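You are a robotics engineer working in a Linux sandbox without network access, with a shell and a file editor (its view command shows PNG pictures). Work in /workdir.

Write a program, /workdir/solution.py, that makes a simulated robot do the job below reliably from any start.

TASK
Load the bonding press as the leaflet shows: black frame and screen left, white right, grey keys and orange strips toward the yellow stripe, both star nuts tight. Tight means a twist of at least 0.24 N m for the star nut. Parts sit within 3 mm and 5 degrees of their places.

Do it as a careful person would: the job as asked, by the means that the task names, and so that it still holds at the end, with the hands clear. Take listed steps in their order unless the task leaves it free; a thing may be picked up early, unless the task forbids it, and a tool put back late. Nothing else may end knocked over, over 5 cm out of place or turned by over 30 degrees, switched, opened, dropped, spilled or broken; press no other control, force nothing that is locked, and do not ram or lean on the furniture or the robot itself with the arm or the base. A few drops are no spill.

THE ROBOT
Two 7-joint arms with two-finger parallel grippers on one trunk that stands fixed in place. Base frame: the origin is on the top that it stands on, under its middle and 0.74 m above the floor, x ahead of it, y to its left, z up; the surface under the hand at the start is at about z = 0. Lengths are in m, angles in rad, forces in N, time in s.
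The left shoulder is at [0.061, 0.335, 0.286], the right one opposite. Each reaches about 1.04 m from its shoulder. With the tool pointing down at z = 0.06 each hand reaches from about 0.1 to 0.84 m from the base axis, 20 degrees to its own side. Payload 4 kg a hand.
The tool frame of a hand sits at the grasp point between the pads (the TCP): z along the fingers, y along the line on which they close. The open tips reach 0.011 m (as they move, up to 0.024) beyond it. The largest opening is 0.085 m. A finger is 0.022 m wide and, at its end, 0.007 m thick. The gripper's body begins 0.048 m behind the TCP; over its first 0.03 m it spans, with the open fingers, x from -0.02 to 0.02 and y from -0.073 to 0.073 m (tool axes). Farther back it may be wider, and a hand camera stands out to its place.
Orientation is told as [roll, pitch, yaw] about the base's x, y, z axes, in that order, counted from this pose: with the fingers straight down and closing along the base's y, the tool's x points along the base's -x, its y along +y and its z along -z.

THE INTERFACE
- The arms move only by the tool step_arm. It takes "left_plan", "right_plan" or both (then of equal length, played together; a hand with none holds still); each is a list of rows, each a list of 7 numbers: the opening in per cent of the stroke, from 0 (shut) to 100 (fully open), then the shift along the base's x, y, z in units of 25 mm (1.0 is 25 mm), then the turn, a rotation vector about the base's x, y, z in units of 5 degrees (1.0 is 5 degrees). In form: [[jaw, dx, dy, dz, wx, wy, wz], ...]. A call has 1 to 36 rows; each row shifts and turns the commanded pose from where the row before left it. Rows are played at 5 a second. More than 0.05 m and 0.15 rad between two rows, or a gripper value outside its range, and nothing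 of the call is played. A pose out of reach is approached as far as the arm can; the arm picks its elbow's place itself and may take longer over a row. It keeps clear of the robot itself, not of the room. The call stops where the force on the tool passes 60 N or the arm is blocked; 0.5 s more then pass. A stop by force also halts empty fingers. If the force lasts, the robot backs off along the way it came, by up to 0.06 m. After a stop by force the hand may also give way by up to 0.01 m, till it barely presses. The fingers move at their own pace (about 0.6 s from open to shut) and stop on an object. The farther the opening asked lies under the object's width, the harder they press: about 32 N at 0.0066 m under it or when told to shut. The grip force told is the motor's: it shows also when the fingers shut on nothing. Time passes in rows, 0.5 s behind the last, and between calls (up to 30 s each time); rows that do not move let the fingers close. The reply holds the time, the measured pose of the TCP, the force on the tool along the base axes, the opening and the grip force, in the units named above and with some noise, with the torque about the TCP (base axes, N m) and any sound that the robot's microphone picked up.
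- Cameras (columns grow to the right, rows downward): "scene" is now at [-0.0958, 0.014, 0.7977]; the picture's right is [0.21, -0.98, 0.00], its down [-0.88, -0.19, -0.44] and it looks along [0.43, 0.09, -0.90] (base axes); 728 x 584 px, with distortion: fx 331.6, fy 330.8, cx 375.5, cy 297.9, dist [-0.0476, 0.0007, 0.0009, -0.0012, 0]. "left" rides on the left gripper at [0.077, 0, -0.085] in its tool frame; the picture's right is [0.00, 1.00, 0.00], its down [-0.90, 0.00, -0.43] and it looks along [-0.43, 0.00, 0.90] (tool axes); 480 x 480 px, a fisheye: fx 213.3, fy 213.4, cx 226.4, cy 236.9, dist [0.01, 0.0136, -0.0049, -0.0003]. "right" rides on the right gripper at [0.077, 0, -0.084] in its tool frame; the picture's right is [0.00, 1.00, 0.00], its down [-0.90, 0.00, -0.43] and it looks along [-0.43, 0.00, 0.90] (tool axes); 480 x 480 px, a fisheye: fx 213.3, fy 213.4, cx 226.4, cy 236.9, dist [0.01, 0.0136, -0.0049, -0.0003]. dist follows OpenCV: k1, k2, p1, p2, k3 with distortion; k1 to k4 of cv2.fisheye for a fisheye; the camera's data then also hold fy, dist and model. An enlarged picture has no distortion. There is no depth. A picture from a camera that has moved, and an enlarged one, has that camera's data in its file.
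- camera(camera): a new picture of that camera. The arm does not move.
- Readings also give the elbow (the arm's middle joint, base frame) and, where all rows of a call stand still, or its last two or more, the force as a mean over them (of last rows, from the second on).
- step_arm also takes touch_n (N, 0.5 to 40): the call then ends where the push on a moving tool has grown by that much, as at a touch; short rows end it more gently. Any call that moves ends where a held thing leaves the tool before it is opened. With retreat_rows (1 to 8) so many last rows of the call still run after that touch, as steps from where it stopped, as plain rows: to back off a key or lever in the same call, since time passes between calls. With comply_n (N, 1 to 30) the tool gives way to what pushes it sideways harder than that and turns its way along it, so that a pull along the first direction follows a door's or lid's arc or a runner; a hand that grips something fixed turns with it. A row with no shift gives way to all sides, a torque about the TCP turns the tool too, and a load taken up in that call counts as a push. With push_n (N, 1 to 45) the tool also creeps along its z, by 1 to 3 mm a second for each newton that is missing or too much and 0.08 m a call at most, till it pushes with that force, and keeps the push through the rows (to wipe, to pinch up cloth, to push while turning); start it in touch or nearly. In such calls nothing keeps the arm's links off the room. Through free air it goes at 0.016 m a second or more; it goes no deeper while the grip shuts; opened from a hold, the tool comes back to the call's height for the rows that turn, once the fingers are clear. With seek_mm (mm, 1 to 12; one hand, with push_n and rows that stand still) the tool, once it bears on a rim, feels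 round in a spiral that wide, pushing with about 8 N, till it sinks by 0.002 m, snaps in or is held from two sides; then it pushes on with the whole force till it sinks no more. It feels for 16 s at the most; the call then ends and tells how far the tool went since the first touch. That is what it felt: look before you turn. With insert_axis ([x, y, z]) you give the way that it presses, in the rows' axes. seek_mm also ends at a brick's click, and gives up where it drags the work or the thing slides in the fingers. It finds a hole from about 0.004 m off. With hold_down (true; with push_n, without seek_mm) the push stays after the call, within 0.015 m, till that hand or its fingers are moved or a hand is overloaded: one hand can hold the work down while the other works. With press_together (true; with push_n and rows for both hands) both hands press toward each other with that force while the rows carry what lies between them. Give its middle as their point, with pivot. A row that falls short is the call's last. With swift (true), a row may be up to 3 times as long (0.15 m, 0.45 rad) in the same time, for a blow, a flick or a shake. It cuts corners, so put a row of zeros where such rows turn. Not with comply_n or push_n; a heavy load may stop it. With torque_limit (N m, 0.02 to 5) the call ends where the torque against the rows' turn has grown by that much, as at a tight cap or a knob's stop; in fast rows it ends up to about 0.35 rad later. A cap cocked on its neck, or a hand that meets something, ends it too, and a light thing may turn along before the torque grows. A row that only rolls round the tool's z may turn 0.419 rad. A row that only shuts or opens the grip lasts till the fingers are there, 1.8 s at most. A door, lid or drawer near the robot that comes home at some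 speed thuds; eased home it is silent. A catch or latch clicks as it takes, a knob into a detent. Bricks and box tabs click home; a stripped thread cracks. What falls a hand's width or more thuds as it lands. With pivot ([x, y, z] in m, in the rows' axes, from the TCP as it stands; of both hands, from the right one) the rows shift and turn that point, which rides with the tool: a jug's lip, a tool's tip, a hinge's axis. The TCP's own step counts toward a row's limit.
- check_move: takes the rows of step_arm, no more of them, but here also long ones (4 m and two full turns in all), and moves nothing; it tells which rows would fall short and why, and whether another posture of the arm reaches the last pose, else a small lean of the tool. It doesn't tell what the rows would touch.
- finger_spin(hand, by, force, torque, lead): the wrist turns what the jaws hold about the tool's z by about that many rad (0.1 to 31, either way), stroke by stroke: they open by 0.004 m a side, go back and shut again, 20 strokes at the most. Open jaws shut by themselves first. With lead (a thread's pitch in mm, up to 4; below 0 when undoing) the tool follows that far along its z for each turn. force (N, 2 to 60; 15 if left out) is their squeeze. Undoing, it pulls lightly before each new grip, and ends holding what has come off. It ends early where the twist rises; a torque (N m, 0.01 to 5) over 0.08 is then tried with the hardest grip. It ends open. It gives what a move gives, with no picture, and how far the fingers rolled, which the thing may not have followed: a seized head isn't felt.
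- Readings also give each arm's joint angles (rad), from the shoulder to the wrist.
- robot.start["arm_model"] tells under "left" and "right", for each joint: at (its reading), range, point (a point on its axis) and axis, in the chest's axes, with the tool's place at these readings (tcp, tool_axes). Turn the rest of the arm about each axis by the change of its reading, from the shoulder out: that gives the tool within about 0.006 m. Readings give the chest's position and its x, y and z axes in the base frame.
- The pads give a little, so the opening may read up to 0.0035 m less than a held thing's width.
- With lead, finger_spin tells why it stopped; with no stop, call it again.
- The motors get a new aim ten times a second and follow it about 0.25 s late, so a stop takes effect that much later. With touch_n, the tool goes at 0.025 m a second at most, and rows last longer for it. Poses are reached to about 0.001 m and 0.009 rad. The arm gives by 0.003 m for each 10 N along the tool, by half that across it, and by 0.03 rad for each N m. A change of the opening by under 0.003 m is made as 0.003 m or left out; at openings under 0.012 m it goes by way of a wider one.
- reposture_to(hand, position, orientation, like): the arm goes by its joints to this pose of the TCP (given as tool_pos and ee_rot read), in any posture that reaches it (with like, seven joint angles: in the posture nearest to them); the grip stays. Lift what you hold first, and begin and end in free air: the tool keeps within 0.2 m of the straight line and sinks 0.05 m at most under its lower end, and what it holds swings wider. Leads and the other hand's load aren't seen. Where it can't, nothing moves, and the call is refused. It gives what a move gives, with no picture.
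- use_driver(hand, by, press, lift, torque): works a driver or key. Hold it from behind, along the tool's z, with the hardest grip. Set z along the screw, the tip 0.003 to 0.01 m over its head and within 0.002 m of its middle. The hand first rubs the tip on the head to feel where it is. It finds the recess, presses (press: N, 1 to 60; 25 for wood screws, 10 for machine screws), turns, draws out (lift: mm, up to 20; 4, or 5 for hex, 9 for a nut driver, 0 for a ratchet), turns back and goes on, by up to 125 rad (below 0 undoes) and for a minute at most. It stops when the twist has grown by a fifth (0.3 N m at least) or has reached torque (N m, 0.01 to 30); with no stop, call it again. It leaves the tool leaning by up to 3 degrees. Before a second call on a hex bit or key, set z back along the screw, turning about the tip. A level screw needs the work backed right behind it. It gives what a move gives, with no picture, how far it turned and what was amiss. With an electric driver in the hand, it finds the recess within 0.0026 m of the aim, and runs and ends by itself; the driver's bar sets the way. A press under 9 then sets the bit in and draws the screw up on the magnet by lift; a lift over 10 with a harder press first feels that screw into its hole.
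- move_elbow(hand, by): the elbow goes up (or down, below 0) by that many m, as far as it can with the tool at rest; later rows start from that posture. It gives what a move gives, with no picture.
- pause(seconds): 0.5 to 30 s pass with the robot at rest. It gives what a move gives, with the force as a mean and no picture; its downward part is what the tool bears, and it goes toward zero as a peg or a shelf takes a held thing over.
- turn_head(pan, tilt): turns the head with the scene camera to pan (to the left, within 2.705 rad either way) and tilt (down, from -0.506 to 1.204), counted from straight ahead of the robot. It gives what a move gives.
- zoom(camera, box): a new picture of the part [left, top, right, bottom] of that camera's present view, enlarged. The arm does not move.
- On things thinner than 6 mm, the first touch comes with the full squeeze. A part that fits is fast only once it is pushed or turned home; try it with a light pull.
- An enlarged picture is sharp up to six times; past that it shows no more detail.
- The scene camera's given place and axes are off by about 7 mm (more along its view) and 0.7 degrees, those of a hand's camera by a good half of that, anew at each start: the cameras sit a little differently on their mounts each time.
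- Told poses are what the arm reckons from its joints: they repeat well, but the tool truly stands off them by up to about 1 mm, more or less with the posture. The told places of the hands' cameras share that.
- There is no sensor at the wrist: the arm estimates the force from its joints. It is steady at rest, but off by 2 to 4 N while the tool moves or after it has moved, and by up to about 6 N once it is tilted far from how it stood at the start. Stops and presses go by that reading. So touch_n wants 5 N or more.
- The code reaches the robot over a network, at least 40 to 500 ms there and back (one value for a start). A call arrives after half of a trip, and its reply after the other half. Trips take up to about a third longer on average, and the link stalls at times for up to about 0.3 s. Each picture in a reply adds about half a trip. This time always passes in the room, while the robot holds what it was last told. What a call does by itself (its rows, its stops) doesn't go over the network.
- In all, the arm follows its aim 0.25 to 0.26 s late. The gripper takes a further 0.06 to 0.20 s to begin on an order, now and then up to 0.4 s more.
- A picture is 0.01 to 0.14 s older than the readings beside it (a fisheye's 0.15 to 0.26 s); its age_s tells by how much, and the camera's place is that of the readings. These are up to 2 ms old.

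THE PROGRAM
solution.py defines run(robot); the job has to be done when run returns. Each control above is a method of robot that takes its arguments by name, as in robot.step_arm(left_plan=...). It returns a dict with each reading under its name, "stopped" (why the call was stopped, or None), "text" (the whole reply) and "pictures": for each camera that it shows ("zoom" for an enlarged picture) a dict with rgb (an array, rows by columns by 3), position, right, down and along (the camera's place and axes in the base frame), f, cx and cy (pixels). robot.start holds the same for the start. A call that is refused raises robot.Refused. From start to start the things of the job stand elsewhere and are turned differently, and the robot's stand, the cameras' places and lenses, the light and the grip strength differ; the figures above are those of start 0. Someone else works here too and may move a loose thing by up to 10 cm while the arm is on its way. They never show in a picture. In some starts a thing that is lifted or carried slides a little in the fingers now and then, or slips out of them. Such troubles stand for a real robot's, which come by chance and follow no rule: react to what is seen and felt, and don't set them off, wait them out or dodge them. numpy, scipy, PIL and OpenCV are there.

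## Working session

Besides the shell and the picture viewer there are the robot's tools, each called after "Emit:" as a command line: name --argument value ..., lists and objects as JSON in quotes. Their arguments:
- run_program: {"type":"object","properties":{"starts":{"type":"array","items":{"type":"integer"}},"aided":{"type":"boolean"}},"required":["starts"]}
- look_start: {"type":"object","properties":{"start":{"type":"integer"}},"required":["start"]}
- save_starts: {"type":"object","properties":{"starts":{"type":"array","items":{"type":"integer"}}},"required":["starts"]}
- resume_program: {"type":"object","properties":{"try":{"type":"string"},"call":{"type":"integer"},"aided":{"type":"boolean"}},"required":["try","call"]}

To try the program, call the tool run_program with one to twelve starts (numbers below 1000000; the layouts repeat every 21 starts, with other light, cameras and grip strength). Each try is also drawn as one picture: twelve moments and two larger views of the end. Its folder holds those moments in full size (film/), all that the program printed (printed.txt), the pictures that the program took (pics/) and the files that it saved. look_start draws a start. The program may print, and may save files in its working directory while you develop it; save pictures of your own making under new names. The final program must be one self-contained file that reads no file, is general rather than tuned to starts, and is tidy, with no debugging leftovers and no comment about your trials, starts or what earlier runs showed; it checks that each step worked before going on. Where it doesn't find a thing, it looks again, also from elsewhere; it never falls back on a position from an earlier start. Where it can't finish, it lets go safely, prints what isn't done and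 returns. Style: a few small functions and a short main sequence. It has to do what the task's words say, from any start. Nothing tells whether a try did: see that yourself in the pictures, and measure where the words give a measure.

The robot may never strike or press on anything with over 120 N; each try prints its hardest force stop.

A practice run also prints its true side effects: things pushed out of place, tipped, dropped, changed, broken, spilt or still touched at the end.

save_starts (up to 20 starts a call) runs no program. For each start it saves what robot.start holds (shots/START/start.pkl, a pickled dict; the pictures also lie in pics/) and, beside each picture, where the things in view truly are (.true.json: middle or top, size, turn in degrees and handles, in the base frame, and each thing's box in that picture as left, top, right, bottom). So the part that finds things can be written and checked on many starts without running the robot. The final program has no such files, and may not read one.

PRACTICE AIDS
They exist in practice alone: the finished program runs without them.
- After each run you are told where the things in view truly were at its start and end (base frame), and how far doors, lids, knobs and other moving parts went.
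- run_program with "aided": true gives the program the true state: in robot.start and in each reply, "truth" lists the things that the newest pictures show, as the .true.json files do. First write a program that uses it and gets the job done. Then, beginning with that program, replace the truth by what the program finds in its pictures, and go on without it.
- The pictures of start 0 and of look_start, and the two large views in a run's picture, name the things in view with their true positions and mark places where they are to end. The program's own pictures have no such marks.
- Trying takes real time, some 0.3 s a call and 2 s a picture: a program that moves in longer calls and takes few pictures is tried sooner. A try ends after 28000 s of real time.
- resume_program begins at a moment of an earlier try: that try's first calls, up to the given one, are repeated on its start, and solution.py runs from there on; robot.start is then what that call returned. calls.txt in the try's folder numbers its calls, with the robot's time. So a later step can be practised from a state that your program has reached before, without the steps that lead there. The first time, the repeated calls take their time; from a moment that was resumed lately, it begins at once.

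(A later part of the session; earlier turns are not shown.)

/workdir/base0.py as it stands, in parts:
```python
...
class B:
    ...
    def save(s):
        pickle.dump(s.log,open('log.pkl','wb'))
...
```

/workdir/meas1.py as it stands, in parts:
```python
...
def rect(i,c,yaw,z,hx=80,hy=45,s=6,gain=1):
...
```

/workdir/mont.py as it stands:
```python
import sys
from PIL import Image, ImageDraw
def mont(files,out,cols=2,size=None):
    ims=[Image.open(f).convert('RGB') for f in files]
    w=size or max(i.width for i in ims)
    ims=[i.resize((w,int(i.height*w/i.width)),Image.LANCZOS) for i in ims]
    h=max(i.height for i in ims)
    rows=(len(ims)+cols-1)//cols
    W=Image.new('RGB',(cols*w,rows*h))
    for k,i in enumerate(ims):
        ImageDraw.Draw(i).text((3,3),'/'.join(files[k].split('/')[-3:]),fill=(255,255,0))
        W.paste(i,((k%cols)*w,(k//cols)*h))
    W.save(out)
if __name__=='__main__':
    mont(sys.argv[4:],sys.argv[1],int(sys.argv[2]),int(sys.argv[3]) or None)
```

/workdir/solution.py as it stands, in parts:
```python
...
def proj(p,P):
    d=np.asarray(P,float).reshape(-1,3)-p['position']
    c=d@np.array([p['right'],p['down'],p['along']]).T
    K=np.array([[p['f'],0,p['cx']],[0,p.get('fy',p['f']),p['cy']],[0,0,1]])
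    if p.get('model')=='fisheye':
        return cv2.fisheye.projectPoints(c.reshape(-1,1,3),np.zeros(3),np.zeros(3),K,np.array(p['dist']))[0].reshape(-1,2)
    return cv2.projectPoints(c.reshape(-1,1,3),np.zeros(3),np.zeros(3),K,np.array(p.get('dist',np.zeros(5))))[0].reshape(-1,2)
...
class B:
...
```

```bash
cd /workdir; grep -v "^left_\|^right_\|^chest\|^look\|^move" runs/005_start5/printed.txt | cut -c1-700; P=runs/005_start5/pics; python3 mont.py view/a.png 4 480 $(ls $P/*zoom.png | sed -n '1p;3p;6p;9,12p');python3 mont.py view/b.png 2 900 $(ls $P/*zoom.png | sed -n '7,8p')
```

```text
repost left [-0.92  0.16  0.    2.07  0.    0.91  0.92] [-0.866, 0.152, 0.07, 2.077, -0.014, 0.911, 0.944] [-0.3  0.5  0.1] [ 0.11 -0.17 -0.09] None 8.6s
repost right [ 0.86  0.27  0.    1.92 -0.    0.95  0.71] [0.831, 0.274, -0.035, 1.913, 0.014, 0.958, 0.7] [ 0.2 -0.4 -0.1] [-0.23  0.11  0.22] None 5.8s
time_s: 14.4
head pan, tilt: [0.099, 1.201]
1 [19.8 30.3  0.1] [0.06 0.   4.58]
-1 [-0.6  0.1  0.1] [ 0.11 -0.11 -0.34]
1 [19.7 30.5 -0.1] [ 0.06 -0.11  4.76]
-1 [-0.6  0.1  0.7] [ 0.12 -0.23 -0.11]
1 [19.5 30.7 -0.1] [ 0.12 -0.11  4.58]
-1 [-0.2  0.4 -0.2] [ 0.23 -0.23 -0.4 ]
1 [20.1 30.8  0.1] [ 0.12 -0.11  4.58]
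-1 [-0.1  0.2  0.8] [ 0.34 -0.23 -0.23]
1 [19.9 30.6  0. ] [ 0.12 -0.11  4.87]
-1 [-0.2  0.4  0.1] [ 0.34 -0.23 -0.06]
1 [19.5 30.7  0.2] [ 0.23 -0.1   4.7 ]
-1 [-0.4  0.3  0.1] [ 0.23 -0.23 -0.4 ]
small [-0.3  0.3  0.1] [ 0.11 -0.11 -0.34]
small [0.6 0.6 0. ] [ 0.11 -0.11 -0.34]
small [0.6 0.6 0. ] [ 0.11 -0.11 -0.34]
small [0.6 0.6 0. ] [ 0.23 -0.11 -0.34]
small [0.6 0.6 0. ] [ 0.11 -0.11 -0.34]
small [ 1.8  0.6 -0.1] [ 0.11 -0.11 -0.34]
small [ 1.8  0.6 -0.1] [ 0.11 -0.11 -0.34]
small [1.8 0.6 0. ] [ 0.11 -0.11 -0.34]
{'stopped': None, 'text': "right hand would fall short: row 2, 3 (row 2: the arm would meet the robot's body; short by 0.027 m and 0.0 rad; no clear posture reaches the last pose from here; it does with the tool turned by [0.192, -0.192, 0.0] rad about the base axes)", 'right hand would fall short': "row 2, 3 (row 2: the arm would meet the robot's body; short by 0.027 m and 0.0 rad; no clear posture reaches the last pose from here; it does with the tool turned by [0.192, -0.192, 0.0] rad about the base axes)", 'pictures': {}}
100 0.0853 [0.2591, 0.05, 0.0272] [-3.0, 2.3, 0.6] [-1.8, 0.3, 1.7] stopped in row 24 (right hand): the force on the tool changed by as much as was asked; the commanded pose now lies on the row's line, as far along as the tool got
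    [0.2591, 0.0501, 0.0272] [-1.8, 0.5, 1.6]
80 0.0684 [0.2589, 0.05, 0.0329] [-1.0, 1.4, -1.8] [-1.3, 1.8, 2.5] stopped in row 15 (right hand): the force on the tool changed by as much as was asked; the commanded pose now lies on the row's line, as far along as the tool got
    [0.2589, 0.05, 0.0329] [-1.4, 1.9, 2.4]
66 0.0564 [0.2589, 0.0497, 0.0359] [-1.6, 2.5, -0.1] [-1.9, 1.7, -0.4] stopped in row 15 (right hand): the force on the tool changed by as much as was asked; the commanded pose now lies on the row's line, as far along as the tool got
    [0.2589, 0.0498, 0.0359] [-1.9, 1.5, -0.6]
50 0.0423 [0.2589, 0.0499, 0.0384] [-2.9, -0.5, -1.5] [-1.1, 0.4, -1.4] stopped in row 12 (right hand): the force on the tool changed by as much as was asked; the commanded pose now lies on the row's line, as far along as the tool got
    [0.2589, 0.0499, 0.0384] [-1.1, 0.4, -1.5]
36 0.0304 [0.259, 0.05, 0.0396] [-2.3, 1.5, -1.6] [-1.6, 1.2, 0.5] stopped in row 10 (right hand): the force on the tool changed by as much as was asked; the commanded pose now lies on the row's line, as far along as the tool got
    [0.2592, 0.0502, 0.0396] [-1.5, 1.5, 0.1]
28 0.0244 [0.2583, 0.0497, 0.04] [-1.8, 0.1, -0.4] [-1.3, 1.8, -0.4] stopped in row 11 (right hand): the force on the tool changed by as much as was asked; the commanded pose now lies on the row's line, as far along as the tool got
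    [0.2583, 0.0497, 0.04] [-1.2, 1.8, -0.7]
time_s: 87.5
head pan, tilt: [0.099, 1.201]
repost right [-0.86  0.1   0.    2.13  0.    0.9   0.86] [-0.862, 0.106, -0.002, 2.133, 0.003, 0.906, 0.855] [ 0.1  0.1 -0.2] [ 0.    0.23 -0.09] None 5.5s
repost left [-0.39  0.16  0.    2.07  0.    0.91  0.39] [-0.428, 0.154, -0.038, 2.075, 0.01, 0.909, 0.387] [-0.1 -0.1 -0.3] [ 0.23 -0.11 -0.09] None 2.4s
```

View /workdir/view/a.png

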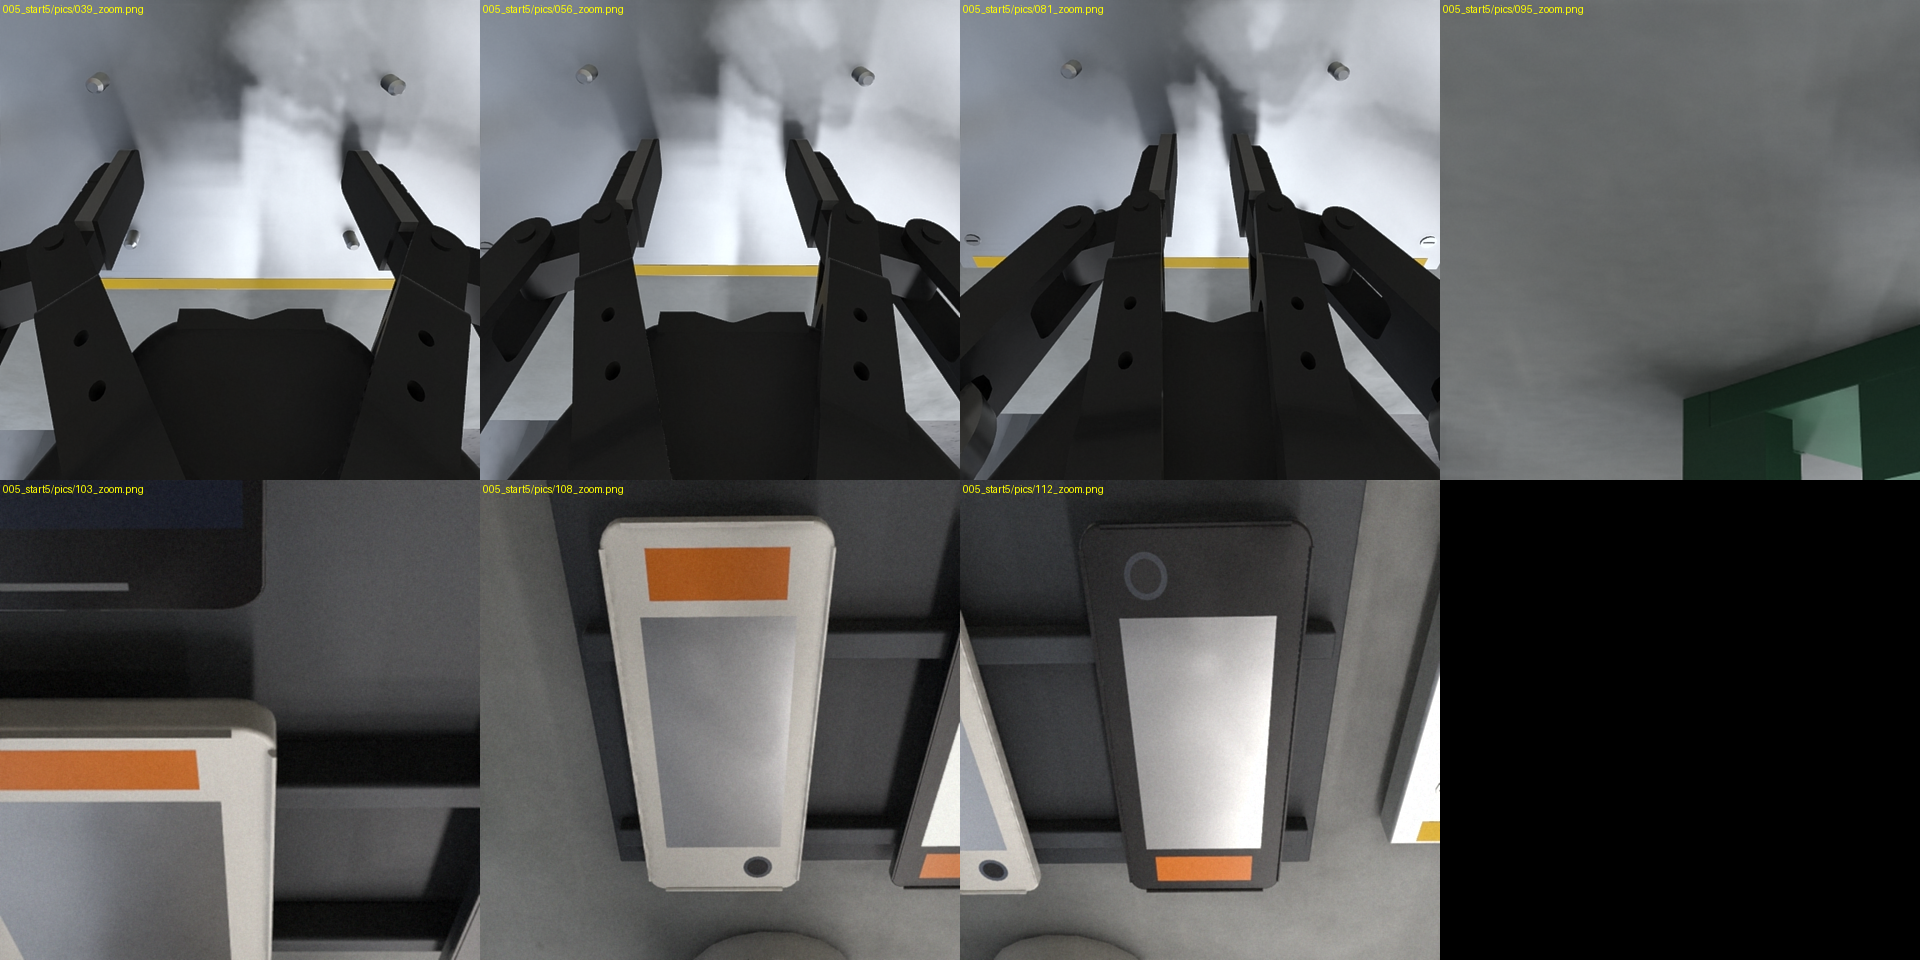

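View /workdir/view/b.png

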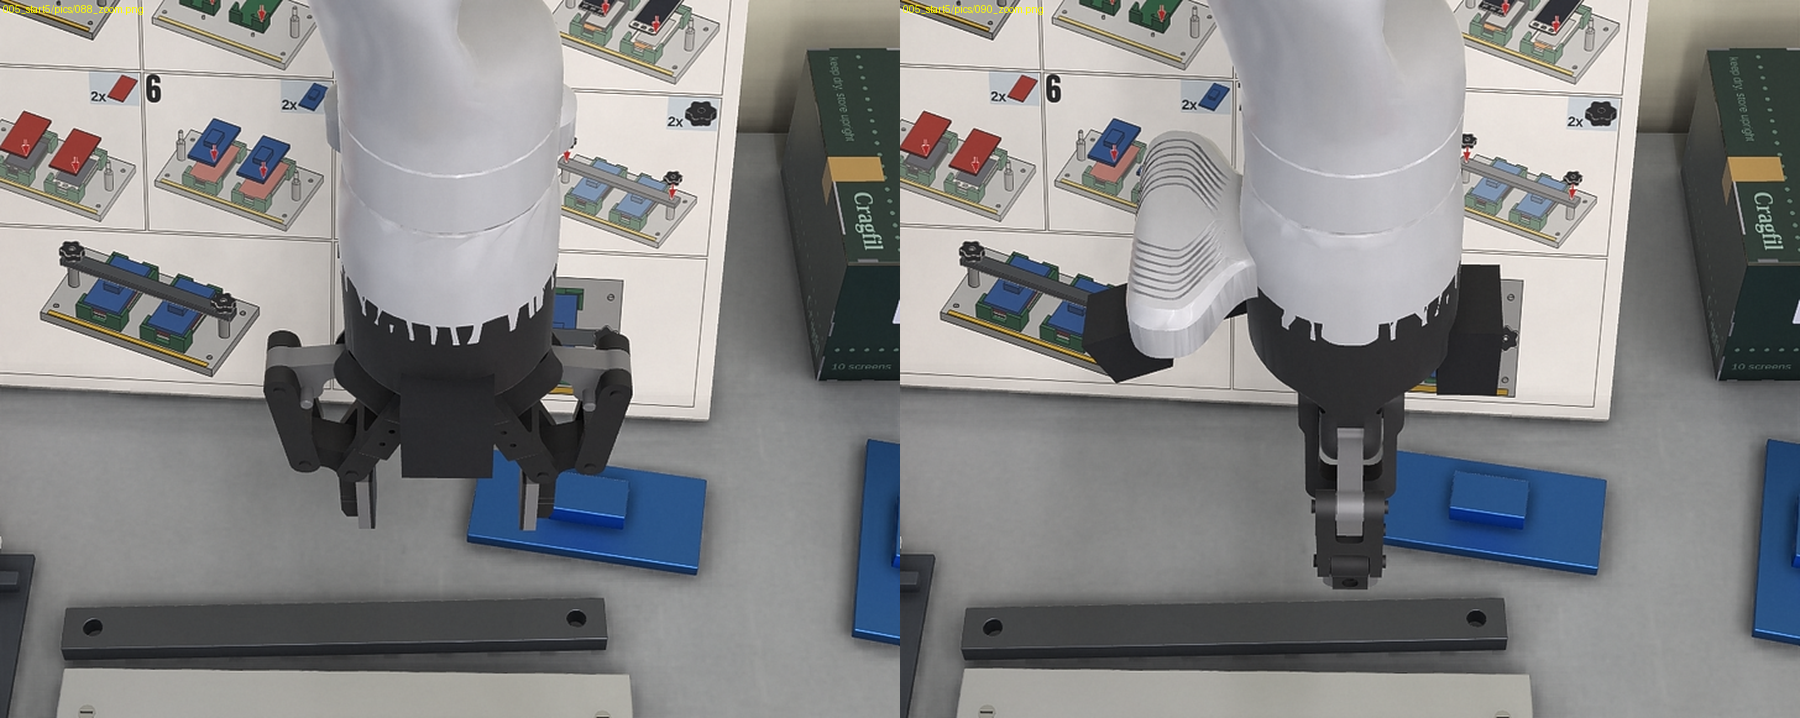

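```bash
cd /workdir; python3 - <<'E'
from meas1 import *
import meas1
ims=[rect(10,(0.37,-0.367),0,0.019,hx=26,hy=22,s=12,gain=2),rect(9,(0.372,-0.066),2,0.012,hx=26,hy=22,s=12,gain=1.5),rect(6,(0.259,-0.073),0,0.085,hx=28,hy=22,s=12,gain=1.2)]
top=np.hstack(ims)
meas1.L=pickle.load(open('runs/005_start5/log.pkl','rb'))
ims=[rect(10,(0.214,0.353),180,0.019,hy=40),rect(11,(0.215,0.259),0,0.019,hy=40,gain=1.2)]
Image.fromarray(np.vstack([top,np.hstack(ims)])).save('view/a.png')
E
```

```text
(no output)
```

View /workdir/view/a.png

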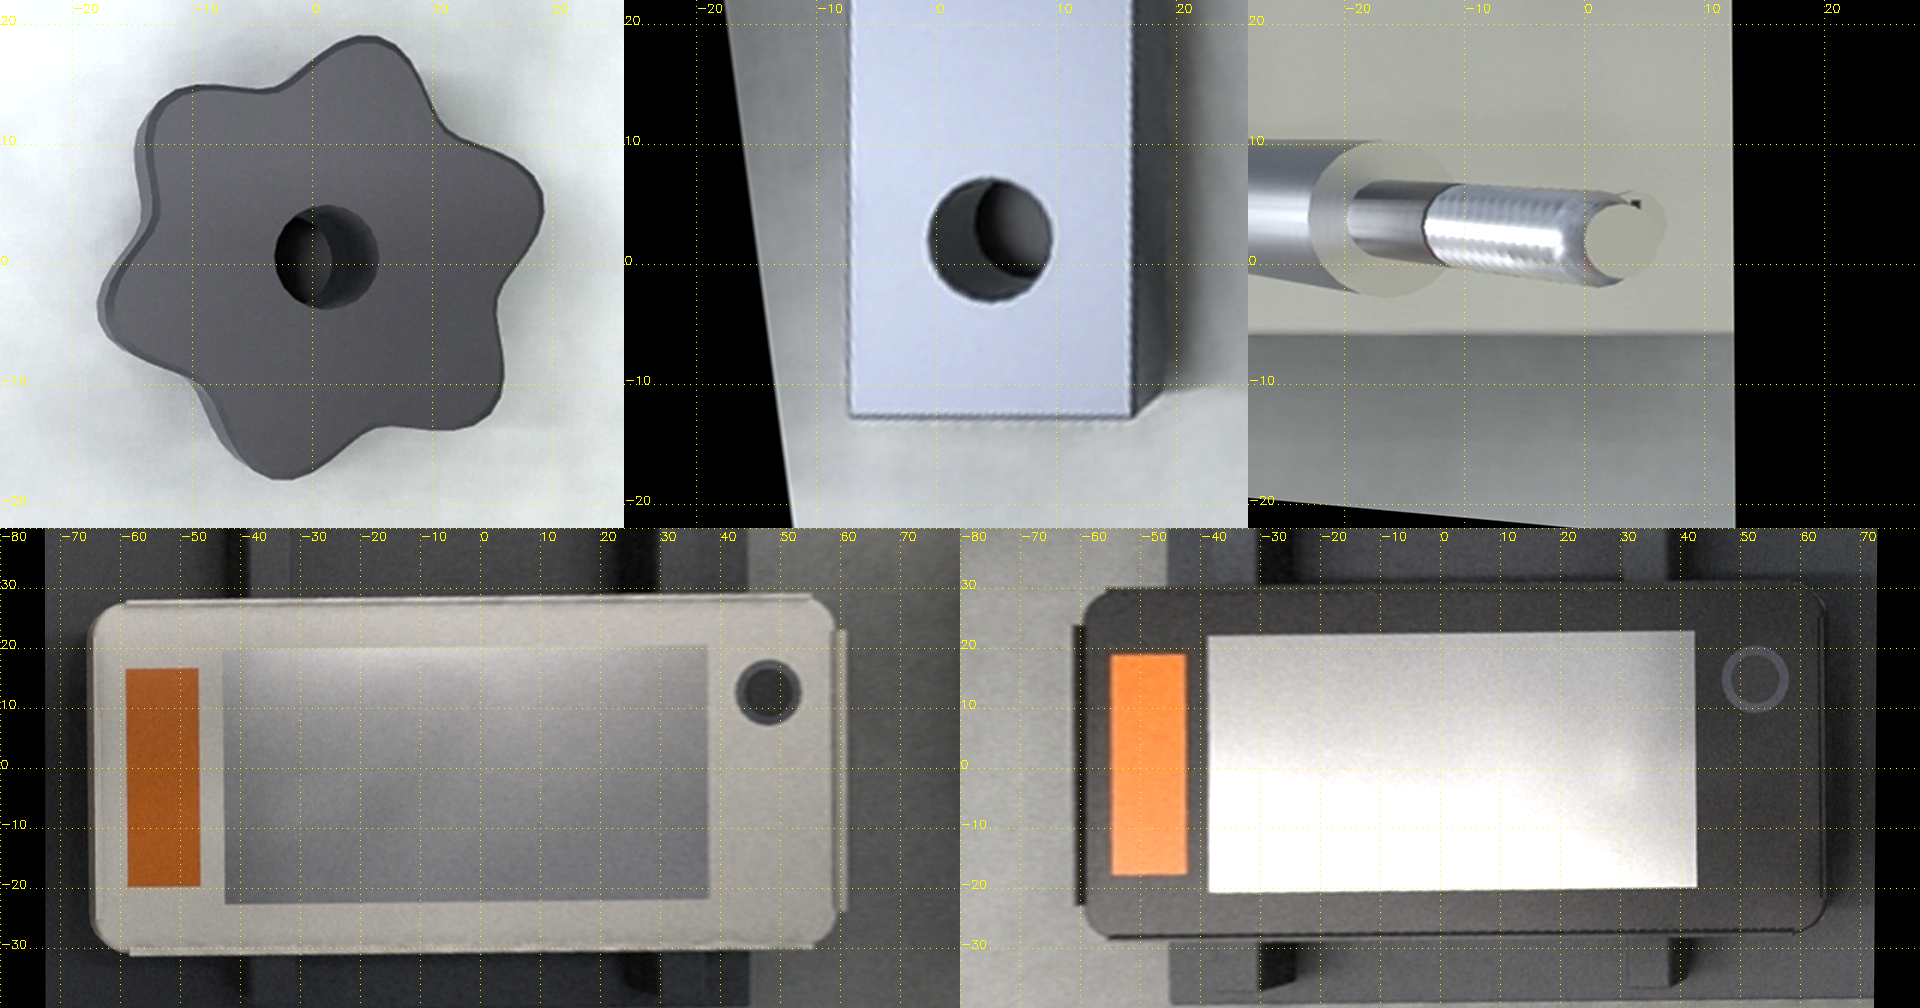

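```bash
mkdir -p /workdir/src; cd /workdir; cat > src/a_geom.py <<'E'
"""Loads the bonding press in the leaflet's order: moulds, frames, screens, pads, blocks, bar, nuts.

Lengths are in mm and angles in degrees, except where the robot is spoken to. Poses are 4 x 4
matrices in the base frame. A part's origin is the middle of its underside and its x runs along
it, away from the keys or the orange strip; the press's x points away from the yellow stripe.
"""
import itertools
from dataclasses import dataclass, field

import cv2
import numpy as np
from numpy.linalg import inv, norm
from scipy.spatial.transform import Rotation


# ---------------------------------------------------------------- poses

def pose(x=0, y=0, z=0, yaw=0, pitch=0, roll=0):
    T = np.eye(4)
    T[:3, :3] = Rotation.from_euler("xyz", [roll, pitch, yaw], degrees=True).as_matrix()
    T[:3, 3] = x, y, z
    return T


def unpose(T):
    """x, y, z, yaw, pitch, roll of a pose."""
    return np.r_[T[:3, 3], Rotation.from_matrix(T[:3, :3]).as_euler("xyz", degrees=True)[::-1]]


def apply(T, points):
    return np.asarray(points, float) @ T[:3, :3].T + T[:3, 3]


def raised(T, dz):
    return pose(z=dz) @ T


def wrap(angle, period=360):
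    return (angle + period / 2) % period - period / 2


def apart(A, B):
    """Distance between two poses as seen from above."""
    return norm(A[:2, 3] - B[:2, 3])


def lean(T):
    return np.degrees(np.arccos(min(1, abs(T[2, 2]))))


def corners(box):
    return np.array(list(itertools.product(*np.reshape(box, (3, 2)))), float)


DOWN = pose(pitch=180)
E
cat > src/b_parts.py <<'E'
# ---------------------------------------------------------------- the parts

LIGHT, DARK, EITHER = (1 / 3, 1 / 3, 1 / 3), (-1 / 3, -1 / 3, -1 / 3), (0, 0, 0)
GREEN, RED, BLUE, AMBER = (-.5, 1, -.5), (1, -.5, -.5), (-.7, 0, .7), (.6, .1, -.7)
NOT_GREEN = (.5, -1, .5)


def side(a, b, z, tone, drop=0, step=4):
    """Samples of an edge that has the part on its left: rows of point, outward normal, height
    of the face below the edge, and the tone by which the inside differs from the outside."""
    a, b = np.array(a, float), np.array(b, float)
    n = max(2, round(norm(b - a) / step))
    dx, dy = (b - a) / norm(b - a)
    return [[*(a + (b - a) * (i + .5) / n), z, dy, -dx, 0, drop, *tone] for i in range(n)]


def rect(x0, x1, y0, y1, z, tone, drop=0, step=4, trim=1):
    ends = [((x0 + trim, y0), (x1 - trim, y0)), ((x1, y0 + trim), (x1, y1 - trim)),
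            ((x1 - trim, y1), (x0 + trim, y1)), ((x0, y1 - trim), (x0, y0 + trim))]
    return [row for a, b in ends if np.dot(np.subtract(b, a), np.subtract(b, a)) > 1
            for row in side(a, b, z, tone, drop, step)]


def ring(x, y, r, z, tone, n=12, drop=0, lobe=0):
    a = (np.arange(n) + .5) * 2 * np.pi / n
    radius, slope = r + lobe * np.cos(6 * a), -6 * lobe * np.sin(6 * a)
    out = a - np.arctan2(slope, radius)
    return [[x + q * np.cos(b), y + q * np.sin(b), z, np.cos(c), np.sin(c), 0, drop, *tone]
            for q, b, c in zip(radius, a, out)]


def fourfold(rows):
    """The rows together with their mirror images in x and y."""
    return [list(np.multiply(row, [sx, sy, 1, sx, sy, 1, 1, 1, 1, 1]))
            for sx in (1, -1) for sy in (1, -1) for row in rows]


def frame_edges(white):
    return (rect(-56.2, -44.2, -18, 18, 5, AMBER, step=2.5)
            + rect(-40, 40, -21, 21, 5, DARK if white else LIGHT)
            + ring(50, 13.5, 5.4, 5, DARK if white else LIGHT)
            + (rect(-61.5, 61.5, -29, 29, 6.4, LIGHT, 6.4, step=10, trim=8) if white else []))


def screen_edges(white):
    marks = DARK if white else LIGHT
    return ([row for y in (-16, 0, 16) for row in rect(-54.5, -48.5, y - 4.5, y + 4.5, 4, marks, step=2)]
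            + side((56, -11), (56, 11), 4, marks, step=3) + side((54.8, 11), (54.8, -11), 4, marks, step=3)
            + rect(-43, 45, -25, 25, 4, DARK if white else EITHER, step=6)
            + rect(-60, 60, -27.5, 27.5, 4, LIGHT if white else EITHER, 4, step=8, trim=6))


@dataclass
class Kind:
    """What the program knows about one kind of thing."""
    name: str
    edges: list
    boxes: list                 # its solid, as x0, x1, y0, y1, z0, z1
    turn: float = 360           # the smallest turn that leaves it looking the same
    coarse: float = 3           # size of the features by which it is spotted
    store: float = 0            # height of its underside where it is kept
    width: float = 0            # across the place where it is gripped
    tips: float = 0             # height of the fingertips over its underside in the grip
    seat: float = 0             # height of its underside in the press
    entry: float = 0            # how far over the seat it first meets the press
    hull: np.ndarray = field(init=False)

    def __post_init__(self):
        self.edges = np.array(self.edges, float)
        self.hull = np.vstack([corners(box) for box in self.boxes])


POST, NEST = 123, 52
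PRESS = Kind("press",
             rect(-83, -73, -130, 130, 14, AMBER, step=3) + rect(-85, 85, -140, 140, 14, EITHER, step=6)
             + fourfold(ring(60, 126, 4.5, 14, EITHER)),
             [(-85, 85, -140, 140, 0, 14)]
             + [(-r, r, y - r, y + r, 0, top) for y in (POST, -POST) for r, top in ((8, 57), (4, 86))])
MOULD = Kind("mould",
             fourfold(side((36, 28), (0, 28), 9, GREEN, 9) + side((68, 36), (41, 36), 27, GREEN, 27)
                      + side((70, 13), (70, 35), 27, GREEN, 27) + side((70, 0), (70, 10), 9, GREEN, 9))
             + ring(40, 0, 3.4, 9, NOT_GREEN, 16) + ring(-40, 0, 3.4, 9, NOT_GREEN, 16),
             [(-70, 70, -28, 28, 0, 9)]
             + [(*sorted((sx * x, sx * 70)), *sorted((sy * y, sy * 36)), 0, 27)
                for sx in (1, -1) for sy in (1, -1) for x, y in ((39, 29.5), (62, 12))],
             turn=180, coarse=4, width=56, tips=2, seat=14, entry=6)
BLACK_FRAME, WHITE_FRAME = (
    Kind(name + " frame", frame_edges(name == "white"), [(-61.5, 61.5, -29, 29, 0, 5)],
         coarse=2, store=14, width=58, tips=-2, seat=23, entry=18) for name in ("black", "white"))
BLACK_SCREEN, WHITE_SCREEN = (
    Kind(name + " screen", screen_edges(name == "white"), [(-60, 60, -27.5, 27.5, 0, 4)],
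         coarse=1.5, store=14, width=55, tips=.7, seat=28, entry=13) for name in ("black", "white"))
PAD = Kind("pad", rect(-61, 61, -28.5, 28.5, 5, RED, 5, step=3, trim=2), [(-61, 61, -28.5, 28.5, 0, 5)],
           turn=180, store=14, width=57, tips=0, seat=32, entry=9)
BLOCK = Kind("block", rect(-61, 61, -28.5, 28.5, 6, BLUE, 6, step=3, trim=2),
             [(-61, 61, -28.5, 28.5, 0, 6), (-20, 20, -12, 12, 6, 20)],
             turn=180, width=24, tips=9, seat=37, entry=4)
BAR = Kind("bar",
           rect(-137, 137, -12, 12, 12, EITHER, step=6) + rect(-137, 137, -12, 12, 12, DARK, 12, step=6)
           + ring(POST, 0, 5.2, 12, DARK, 20) + ring(-POST, 0, 5.2, 12, DARK, 20),
           [(-137, 137, -12, 12, 0, 12)], turn=180, width=24, tips=2, seat=57, entry=29)
NUT = Kind("nut", ring(0, 0, 16.5, 18.3, DARK, 72, drop=10, lobe=2) + ring(0, 0, 4.3, 19, DARK, 20),
           [(-16, 16, -16, 16, 0, 19)], turn=60, width=33, tips=7, seat=69, entry=17)
E
cat > src/c_vision.py <<'E'
# ---------------------------------------------------------------- seeing

FLAT = (30, 30, .3, 15, .05, .05)       # leeway of a fit: x, y, z, yaw, pitch, roll
FREE = (10, 10, 10, 8, 8, 8)


class View:
    """A picture with its camera's pose and the solids that may stand in its way."""

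    def __init__(self, picture, T=None, solids=()):
        self.lens, self.solids = picture, list(solids)
        self.rgb = cv2.GaussianBlur(picture["rgb"].astype(np.float32), (0, 0), .7)
        self.T = told_camera(picture) if T is None else T

    def project(self, points):
        p, c = self.lens, apply(inv(self.T), points)
        xy = c[:, :2] / np.maximum(c[:, 2:], 1)
        r = norm(xy, axis=1, keepdims=True) + 1e-9
        k = p.get("dist")
        if p.get("model") == "fisheye":
            t = np.arctan(r)
            xy = xy / r * t * np.polyval([*k[::-1], 1], np.minimum(t, 1.3) ** 2)
        elif k is not None:
            swap = xy[:, ::-1] * xy
            xy = (xy * np.polyval([k[4], k[1], k[0], 1], np.minimum(r, 1.8) ** 2)
                  + 2 * swap * [k[2], k[3]] + (r ** 2 + 2 * xy ** 2) * [k[3], k[2]])
        return xy * [p["f"], p.get("fy", p["f"])] + [p["cx"], p["cy"]]

    def inside(self, uv, margin=4):
        h, w = self.rgb.shape[:2]
        ok = np.all((uv > margin) & (uv < [w - margin, h - margin]), axis=1)
        if self.lens.get("model") == "fisheye":
            ok &= norm(uv - [self.lens["cx"], self.lens["cy"]], axis=1) < .49 * w - margin
        return ok

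    def hidden(self, points, solids=()):
        out = np.zeros(len(points), bool)
        for T, box in [*self.solids, *solids]:
            eye = apply(inv(T), self.T[:3, 3])
            ray = apply(inv(T), points) - eye + 1e-9
            t = (np.reshape(box, (3, 2)).T[:, None] - eye) / ray
            enter, leave = t.min(0).max(1), t.max(0).min(1)
            out |= (enter < leave) & (leave > 0) & (enter < .99)
        return out

    def sample(self, uv):
        uv = uv.astype(np.float32)
        return cv2.remap(self.rgb, uv[..., 0], uv[..., 1], cv2.INTER_LINEAR, borderMode=cv2.BORDER_REPLICATE)

    def plan(self, area, z, cell):
        """The area (x0, x1, y0, y1) at height z as seen from above, and which cells are in sight."""
        x, y = np.meshgrid(np.arange(*area[:2], cell), np.arange(*area[2:], cell), indexing="ij")
        points = np.c_[x.ravel(), y.ravel(), np.full(x.size, z)]
        uv = self.project(points)
        return self.sample(uv.reshape(*x.shape, 2)), self.inside(uv).reshape(x.shape)


def told_camera(picture):
    T = np.eye(4)
    T[:3, :3] = Rotation.from_matrix(np.c_[picture["right"], picture["down"], picture["along"]]).as_matrix()
    T[:3, 3] = np.multiply(picture["position"], 1000)
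    return T


def solid(kind, T):
    return [(T, box) for box in kind.boxes]


def find_edges(view, kind, T, reach):
    """Looks within reach of each edge sample in sight for the edge in the picture. Gives the
    samples, their directions and offsets in pixels, pixels per mm and the edges' strengths."""
    points, out, drop, tone = np.split(kind.edges, [3, 6, 7], axis=1)
    facing = np.sum((apply(inv(T), view.T[:3, 3]) - points) * out, axis=1, keepdims=True) > 0
    points = points - facing * drop * [0, 0, 1]
    uv = view.project(apply(T, points))
    ok = view.inside(uv) & ~view.hidden(apply(T, points + .5 * out + [0, 0, .3]), solid(kind, T))
    if not ok.any():
        return None
    points, out, tone, uv = points[ok], out[ok], tone[ok], uv[ok]
    along = view.project(apply(T, points + .1 * np.cross([0, 0, 1], out))) - uv
    scale = norm(along, axis=1) * 10
    along /= norm(along, axis=1, keepdims=True)
    across = along[:, ::-1] * [1, -1]
    across *= np.sign(np.sum(across * (view.project(apply(T, points + .1 * out)) - uv), axis=1))[:, None]
    pitch = np.maximum(reach * scale, 2.5) / 10
    steps = np.arange(-12, 13) * pitch[:, None]
    profile = np.mean([view.sample((uv + s * along * np.minimum(scale, 4)[:, None])[:, None]
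                                   + steps[..., None] * across[:, None]) for s in (-.6, -.3, 0, .3, .6)], axis=0)
    jump = (profile[:, :-2] - profile[:, 2:]) / (profile.mean((1, 2)) + 25)[:, None, None]
    signed = np.einsum("nsc,nc->ns", jump, tone)
    answer = np.where(tone.any(axis=1)[:, None], signed, norm(jump, axis=2) / 1.7)
    answer /= np.minimum(pitch, 1)[:, None]
    peak = (answer[:, 1:-1] >= answer[:, :-2]) & (answer[:, 1:-1] > answer[:, 2:])
    merit = np.sqrt(np.maximum(answer[:, 1:-1], 0)) * peak * np.exp(-(np.arange(-10, 11) / 12) ** 2)
    rows, best = np.arange(len(uv)), merit.argmax(1) + 1
    a, b, c = (answer[rows, best + d] for d in (-1, 0, 1))
    offset = (best - 11 + np.clip((a - c) / (2 * np.minimum(a - 2 * b + c, -1e-9)), -1, 1)) * pitch
    return points, across, offset, scale, np.where(merit.max(1) > 0, b, 0)


def fit(views, kind, start, leeway=FLAT, reach=5):
    """Draws the pose onto the edges in the pictures. Gives it with the share of edges that match."""
    x, leeway = np.zeros(6), np.array(leeway, float)
    for reach in np.geomspace(reach, .6, 7):
        T = start @ pose(*x)
        nudged = [start @ pose(*(x + d)) for d in np.eye(6) * .01]
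        found = []
        for view in views:
            edges = find_edges(view, kind, T, reach)
            if edges:
                points, across, offset, scale, strength = edges
                uv = view.project(apply(T, points))
                J = np.transpose([np.sum((view.project(apply(N, points)) - uv) * across, 1) * 100 for N in nudged])
                found.append(np.c_[J, offset, scale, strength])
        if sum(map(len, found)) < .15 * len(kind.edges):
            return start, 0
        J, (offset, scale, strength) = np.vstack(found)[:, :6], np.vstack(found)[:, 6:].T
        step = np.zeros(6)
        for spread in (1, .6, .4, .3):
            miss = (offset - J @ step) / np.maximum(spread * reach * scale, .5)
            weight = strength ** 2 / (strength ** 2 + .08 ** 2) / (1 + miss ** 2) ** 2
            step = np.linalg.solve((J.T * weight) @ J + np.diag(leeway ** -2.), (J.T * weight) @ offset - x / leeway ** 2)
        x += step
    match = (abs(offset - J @ step) < np.maximum(.8, .3 * scale)) * np.minimum(strength / .06, 1)
    return start @ pose(*x), match.sum() / max(len(match), .5 * len(kind.edges))


def spot(view, kind, area, z, count=4):
    """The likeliest poses of a thing that lies flat at height z within the area."""
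    cell = min(kind.coarse, 2.5)
    reach = np.abs(kind.hull[:, :2]).max()
    pad = int(norm(kind.hull[:, :2], axis=1).max() / cell) + 3
    origin = np.array(area[::2]) - pad * cell
    wide = np.add(area, np.array([-1, 1, -1, 1]) * pad * cell)
    rgb, seen = view.plan(wide, z + np.median(kind.edges[:, 2] - kind.edges[:, 6] / 2), cell)
    level = cv2.GaussianBlur(np.log(rgb + 25), (0, 0), .8 * kind.coarse / cell)
    gx, gy = (g * seen[..., None] * kind.coarse / cell for g in np.gradient(level, axis=(0, 1)))
    edges = kind.edges[kind.edges[:, 7:].any(axis=1)]
    edges = edges[np.linspace(0, len(edges) - 1, 70).astype(int)]
    answers, (h, w) = {}, np.subtract(seen.shape, 2 * pad)
    best, best_yaw = np.zeros((h, w), np.int16), np.zeros((h, w))
    for yaw in np.linspace(0, kind.turn, int(kind.turn * reach / 100 / kind.coarse), endpoint=False):
        turn, total = pose(yaw=yaw), np.zeros((h, w), np.int16)
        for (i, j, _), (nx, ny, _), tone in zip(np.rint(apply(turn, edges[:, :3]) / cell).astype(int) + pad,
                                                apply(turn, edges[:, 3:6]), edges[:, 7:]):
            key = (round(np.arctan2(ny, nx) * 8 / np.pi) % 16, *tone)
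            if key not in answers:
                a = key[0] * np.pi / 8
                g = -(gx * np.float32(np.cos(a)) + gy * np.float32(np.sin(a))) @ tone.astype(np.float32)
                answers[key] = (100 * g / (abs(g) + .08)).astype(np.int16)
            total += answers[key][i:i + h, j:j + w]
        better = total > best
        best[better], best_yaw[better] = total[better], yaw
    poses = []
    for _ in range(count):
        i, j = np.unravel_index(best.argmax(), best.shape)
        poses.append(pose(*(origin + (np.array([i, j]) + pad) * cell), z, best_yaw[i, j]))
        cv2.circle(best, (int(j), int(i)), int(20 / cell), 0, -1)
    return poses
E
cat > build.sh <<'E'
#!/bin/bash
cd /workdir
python3 - "$@" <<'P'
import glob,sys
parts=[open(f).read().strip('\n') for f in sorted(glob.glob('src/[a-z]_*.py'))]
s='\n\n\n'.join(parts)+'\n'
open('core.py','w').write(s)
for extra in sys.argv[1:]:
    s+='\n\n'+open(extra).read()
open('solution.py','w').write(s)
P
E
chmod +x build.sh; ./build.sh
cat > tv.py <<'E'
from core import *
import pickle,json,time,sys
np.set_printoptions(precision=2,suppress=True,linewidth=170)
NAMES={'alignment mould':(MOULD,90),'black phone frame':(BLACK_FRAME,90),'white phone frame':(WHITE_FRAME,90),'black front screen':(BLACK_SCREEN,90),'white front screen':(WHITE_SCREEN,90),'silicone pad':(PAD,90),'pressure block':(BLOCK,90),'bridge bar':(BAR,0),'star nut':(NUT,0)}
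def truth(s):
    T={}
    for c in ['scene','left','right']:
        for t in json.load(open(f'shots/{s}/pics/000_{c}.true.json'))['things']:
            if t['name'] in NAMES:
                k,o=NAMES[t['name']]
                T[(t['name'],tuple(t['centre']))]=(k,pose(t['centre'][0]*1e3,t['centre'][1]*1e3,k.store,t['yaw']+o))
    return list(T.values())
def draw(view,items,scale=2):
    im=cv2.resize(view.lens['rgb'],None,fx=scale,fy=scale,interpolation=cv2.INTER_CUBIC)
    for kind,T in items:
        e=find_edges(view,kind,T,.6)
        if not e: continue
        p,a,o,sc,st=e
        uv=view.project(apply(T,p))
        for u,oo,s_,ss in zip(uv,o,sc,st):
            good=abs(oo)<max(.8,.3*s_) and ss>.04
            cv2.circle(im,tuple(np.rint(((u+.5)*scale-.5)*16).astype(int).tolist()),20,(0,255,0) if good else (255,0,255),-1,cv2.LINE_AA,4)
    return im
if __name__=='__main__':
  for s in map(int,sys.argv[2:]):
    st=pickle.load(open(f'shots/{s}/start.pkl','rb'));tr=truth(s)
    v=View(st['pictures'][sys.argv[1]])
    t0=time.time();line=f'{s}: '
    for kind in [PRESS,MOULD,BLACK_FRAME,WHITE_FRAME,BLACK_SCREEN,WHITE_SCREEN,PAD,BLOCK,BAR,NUT]:
        line+=' '+kind.name[0]+kind.name.split()[-1][:3]+'['
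        for T in spot(v,kind,(30,520,-750,750),kind.store):
            T,q=fit([v],kind,T,(30,30,8,15,1,1))
            ok=[1 for k,P in tr if k is kind and apart(P,T)<22 and (kind is NUT or abs(wrap(unpose(P)[3]-unpose(T)[3],kind.turn))<6)]
            line+=('*' if ok else '')+'%d '%(q*100)
        line=line[:-1]+']'
    print(line,'%.0fs'%(time.time()-t0),flush=True)
E
export OMP_NUM_THREADS=1; python3 tv.py scene 0 2 4 5 8 9 10 13 14 18 & python3 tv.py left 0 2 4 5 8 > view/l.txt; python3 tv.py right 0 2 4 5 8 >> view/l.txt; wait; cat view/l.txt
```

```text
0:  ppre[72 96 77 63] mmou[*84 *48 35 *47] bfra[*98 47 50 40] wfra[46 *85 47 48] bscr[*62 61 43 52] wscr[*79 49 51 53] ppad[*100 *100 64 63] bblo[*100 *100 *67 66] bbar[53 *89 53 49] nnut[*98 *75 48 64] 4s
2:  ppre[96 67 79 60] mmou[*87 *45 19 25] bfra[*97 51 44 42] wfra[*100 34 44 37] bscr[*66 55 40 52] wscr[*75 38 50 52] ppad[*87 64 *60 56] bblo[*100 *100 *61 58] bbar[*95 45 49 45] nnut[*96 *98 57 48] 4s
4:  ppre[97 62 73 59] mmou[*81 *39 32 26] bfra[*97 47 49 35] wfra[*97 46 48 51] bscr[*67 54 37 48] wscr[*77 36 36 37] ppad[*98 *100 65 64] bblo[*98 *100 62 *100] bbar[*94 45 40 36] nnut[*100 *88 54 70] 4s
5:  ppre[98 59 55 76] mmou[*70 29 25 31] bfra[*98 49 45 53] wfra[*97 31 48 40] bscr[*65 56 54 50] wscr[*90 43 46 37] ppad[*100 *100 63 *65] bblo[*100 *100 *64 63] bbar[50 *42 45 40] nnut[49 *91 62 *96] 4s
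8:  ppre[97 69 69 74] mmou[*86 *72 47 24] bfra[*97 49 55 39] wfra[*97 47 36 40] bscr[*66 43 54 49] wscr[*76 33 49 28] ppad[*80 63 55 *79] bblo[*100 62 *65 67] bbar[*88 52 47 46] nnut[*100 59 *71 45] 4s
9:  ppre[65 96 57 76] mmou[*78 *31 32 24] bfra[*98 45 45 50] wfra[*98 34 45 45] bscr[*70 51 44 45] wscr[*87 34 43 50] ppad[*100 *91 67 *68] bblo[*95 *99 62 *100] bbar[*92 48 60 58] nnut[*94 *66 64 68] 4s
10:  ppre[96 60 76 56] mmou[*87 *77 17 27] bfra[*99 47 51 45] wfra[*99 42 46 50] bscr[*73 58 42 54] wscr[*90 50 47 38] ppad[*100 *99 61 *64] bblo[*99 *100 64 *64] bbar[*96 49 43 44] nnut[*50 70 *96 63] 4s
13:  ppre[67 98 77 61] mmou[*88 *49 *42 26] bfra[*99 49 53 52] wfra[50 *84 42 52] bscr[*69 56 51 44] wscr[*80 42 42 51] ppad[*100 *100 62 *60] bblo[*99 *100 *64 *63] bbar[*90 52 49 74] nnut[*97 *100 56 64] 4s
14:  ppre[65 99 57 78] mmou[*76 *74 *33 34] bfra[*98 45 48 57] wfra[*99 44 47 50] bscr[*62 61 43 50] wscr[*74 38 35 47] ppad[*100 *100 *75 *63] bblo[*99 *91 *69 *62] bbar[50 *89 74 44] nnut[*92 *95 48 66] 4s
18:  ppre[64 97 79 64] mmou[*90 53 *32 27] bfra[*99 49 45 33] wfra[*99 34 46 49] bscr[*74 50 46 37] wscr[*85 37 48 41] ppad[*100 62 *63 55] bblo[*100 *100 63 *62] bbar[47 *51 58 62] nnut[*98 *95 42 55] 4s
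0:  ppre[78 89 77 77] mmou[*92 33 31 30] bfra[*95 46 43 49] wfra[*99 32 52 47] bscr[56 *71 40 40] wscr[*89 44 46 54] ppad[40 39 37 49] bblo[*99 *99 52 54] bbar[*89 54 53 49] nnut[*98 60 74 32] 4s
2:  ppre[94 74 66 71] mmou[*64 *34 28 22] bfra[*96 51 42 50] wfra[*95 47 52 44] bscr[*67 48 41 41] wscr[*68 42 34 44] ppad[*96 *100 *83 59] bblo[*99 *100 59 *61] bbar[*71 51 59 47] nnut[*97 57 *52 38] 4s
4:  ppre[58 91 69 57] mmou[*75 *48 *26 25] bfra[*87 47 35 44] wfra[*97 35 50 38] bscr[*67 64 48 40] wscr[*83 53 39 *42] ppad[*100 *100 *66 *67] bblo[*98 *100 *67 53] bbar[*79 71 41 42] nnut[*89 55 41 67] 4s
5:  ppre[93 68 74 62] mmou[*83 *53 26 41] bfra[*93 47 38 48] wfra[*98 50 47 48] bscr[*67 56 49 *47] wscr[*79 41 43 *47] ppad[*98 *97 59 *67] bblo[*100 *100 *61 *100] bbar[46 47 53 47] nnut[62 *96 *50 53] 4s
8:  ppre[37 39 38 32] mmou[*53 31 30 *53] bfra[41 40 42 36] wfra[43 32 43 26] bscr[44 *63 44 35] wscr[*84 42 37 74] ppad[29 34 34 28] bblo[*100 66 52 79] bbar[55 41 45 53] nnut[*94 52 44 54] 4s
0:  ppre[65 85 67 66] mmou[*73 42 23 29] bfra[*97 36 55 39] wfra[38 *97 54 64] bscr[*77 55 48 43] wscr[*84 43 37 *40] ppad[*100 *100 *63 *61] bblo[*98 *98 *61 *61] bbar[*76 41 60 57] nnut[48 48 42 48] 4s
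2:  ppre[85 93 75 82] mmou[*81 26 31 *33] bfra[43 44 42 55] wfra[54 49 31 32] bscr[59 47 54 44] wscr[*67 43 31 32] ppad[*100 *100 *62 65] bblo[*99 *100 *62 63] bbar[*83 *66 59 61] nnut[52 *94 58 68] 4s
4:  ppre[94 64 63 74] mmou[*73 *52 33 *61] bfra[*92 *85 40 43] wfra[59 *90 55 45] bscr[52 37 52 35] wscr[*59 38 44 30] ppad[*99 *100 *65 *62] bblo[*100 *100 60 *59] bbar[*77 55 54 53] nnut[*93 68 62 54] 4s
5:  ppre[64 91 62 71] mmou[*83 *40 30 22] bfra[*100 31 50 39] wfra[53 *98 56 52] bscr[*76 54 47 47] wscr[*84 46 *44 32] ppad[*100 *100 59 *62] bblo[*100 *100 *63 *60] bbar[51 53 *86 45] nnut[59 *100 42 *82] 4s
8:  ppre[93 87 78 86] mmou[*69 48 31 22] bfra[37 43 53 44] wfra[67 40 32 31] bscr[27 28 39 36] wscr[*46 37 39 31] ppad[*99 *100 *64 60] bblo[*100 *100 61 *62] bbar[*86 *76 63 51] nnut[*82 59 55 56] 4s
```

```bash
cd /workdir; cat > tv2.py <<'E'
from tv import *
import collections
S=collections.defaultdict(list)
for s in range(20):
    st=pickle.load(open(f'shots/{s}/start.pkl','rb'));tr=truth(s)
    for c in ['scene','left','right']:
        v=View(st['pictures'][c])
        todo=[]
        for k,P in tr:
            u=v.project(P[:3,3][None])
            if not v.inside(u,40)[0]: continue
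            T=spot(v,k,(P[0,3]-18,P[0,3]+18,P[1,3]-18,P[1,3]+18),k.store,1)[0]
            T,q=fit([v],k,T,(30,30,8,15,1,1))
            if q<.6: continue
            for tone in set(map(tuple,k.edges[:,7:])):
                k2=Kind('x',k.edges[(k.edges[:,7:]==tone).all(1)],k.boxes)
                e=find_edges(v,k2,T,.6)
                if e: S[k.name,tuple(np.round(tone,1).tolist())].append(np.percentile(e[4],[25,50]))
for k,v in sorted(S.items()):
    v=np.array(v);print(k,len(v),np.percentile(v[:,0],[5,50]),np.percentile(v[:,1],[5,50,95]))
E
python3 tv2.py
```

```text
('bar', (-0.3, -0.3, -0.3)) 41 [0.12 0.25] [0.19 0.3  0.55]
('bar', (0.0, 0.0, 0.0)) 41 [0.09 0.25] [0.16 0.29 0.45]
('black frame', (0.3, 0.3, 0.3)) 39 [0.28 0.54] [0.54 0.66 0.78]
('black frame', (0.6, 0.1, -0.7)) 39 [0.17 0.41] [0.21 0.43 0.5 ]
('black screen', (0.0, 0.0, 0.0)) 46 [0.09 0.13] [0.14 0.2  0.42]
('black screen', (0.3, 0.3, 0.3)) 46 [0.16 0.36] [0.24 0.6  0.77]
('block', (-0.7, 0.0, 0.7)) 97 [0.2  0.24] [0.21 0.26 0.31]
('mould', (-0.5, 1.0, -0.5)) 44 [0.08 0.12] [0.11 0.14 0.16]
('mould', (0.5, -1.0, 0.5)) 44 [0.02 0.04] [0.03 0.05 0.12]
('nut', (-0.3, -0.3, -0.3)) 76 [0.27 0.44] [0.35 0.5  0.62]
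('pad', (1.0, -0.5, -0.5)) 72 [0.4  0.48] [0.45 0.53 0.61]
('white frame', (-0.3, -0.3, -0.3)) 31 [0.1  0.26] [0.17 0.3  0.44]
('white frame', (0.3, 0.3, 0.3)) 31 [0.51 0.72] [0.7  0.82 0.97]
('white frame', (0.6, 0.1, -0.7)) 31 [0.21 0.25] [0.26 0.3  0.34]
('white screen', (-0.3, -0.3, -0.3)) 50 [0.12 0.26] [0.23 0.39 0.53]
('white screen', (0.3, 0.3, 0.3)) 50 [0.49 0.73] [0.57 0.83 1.1 ]
```

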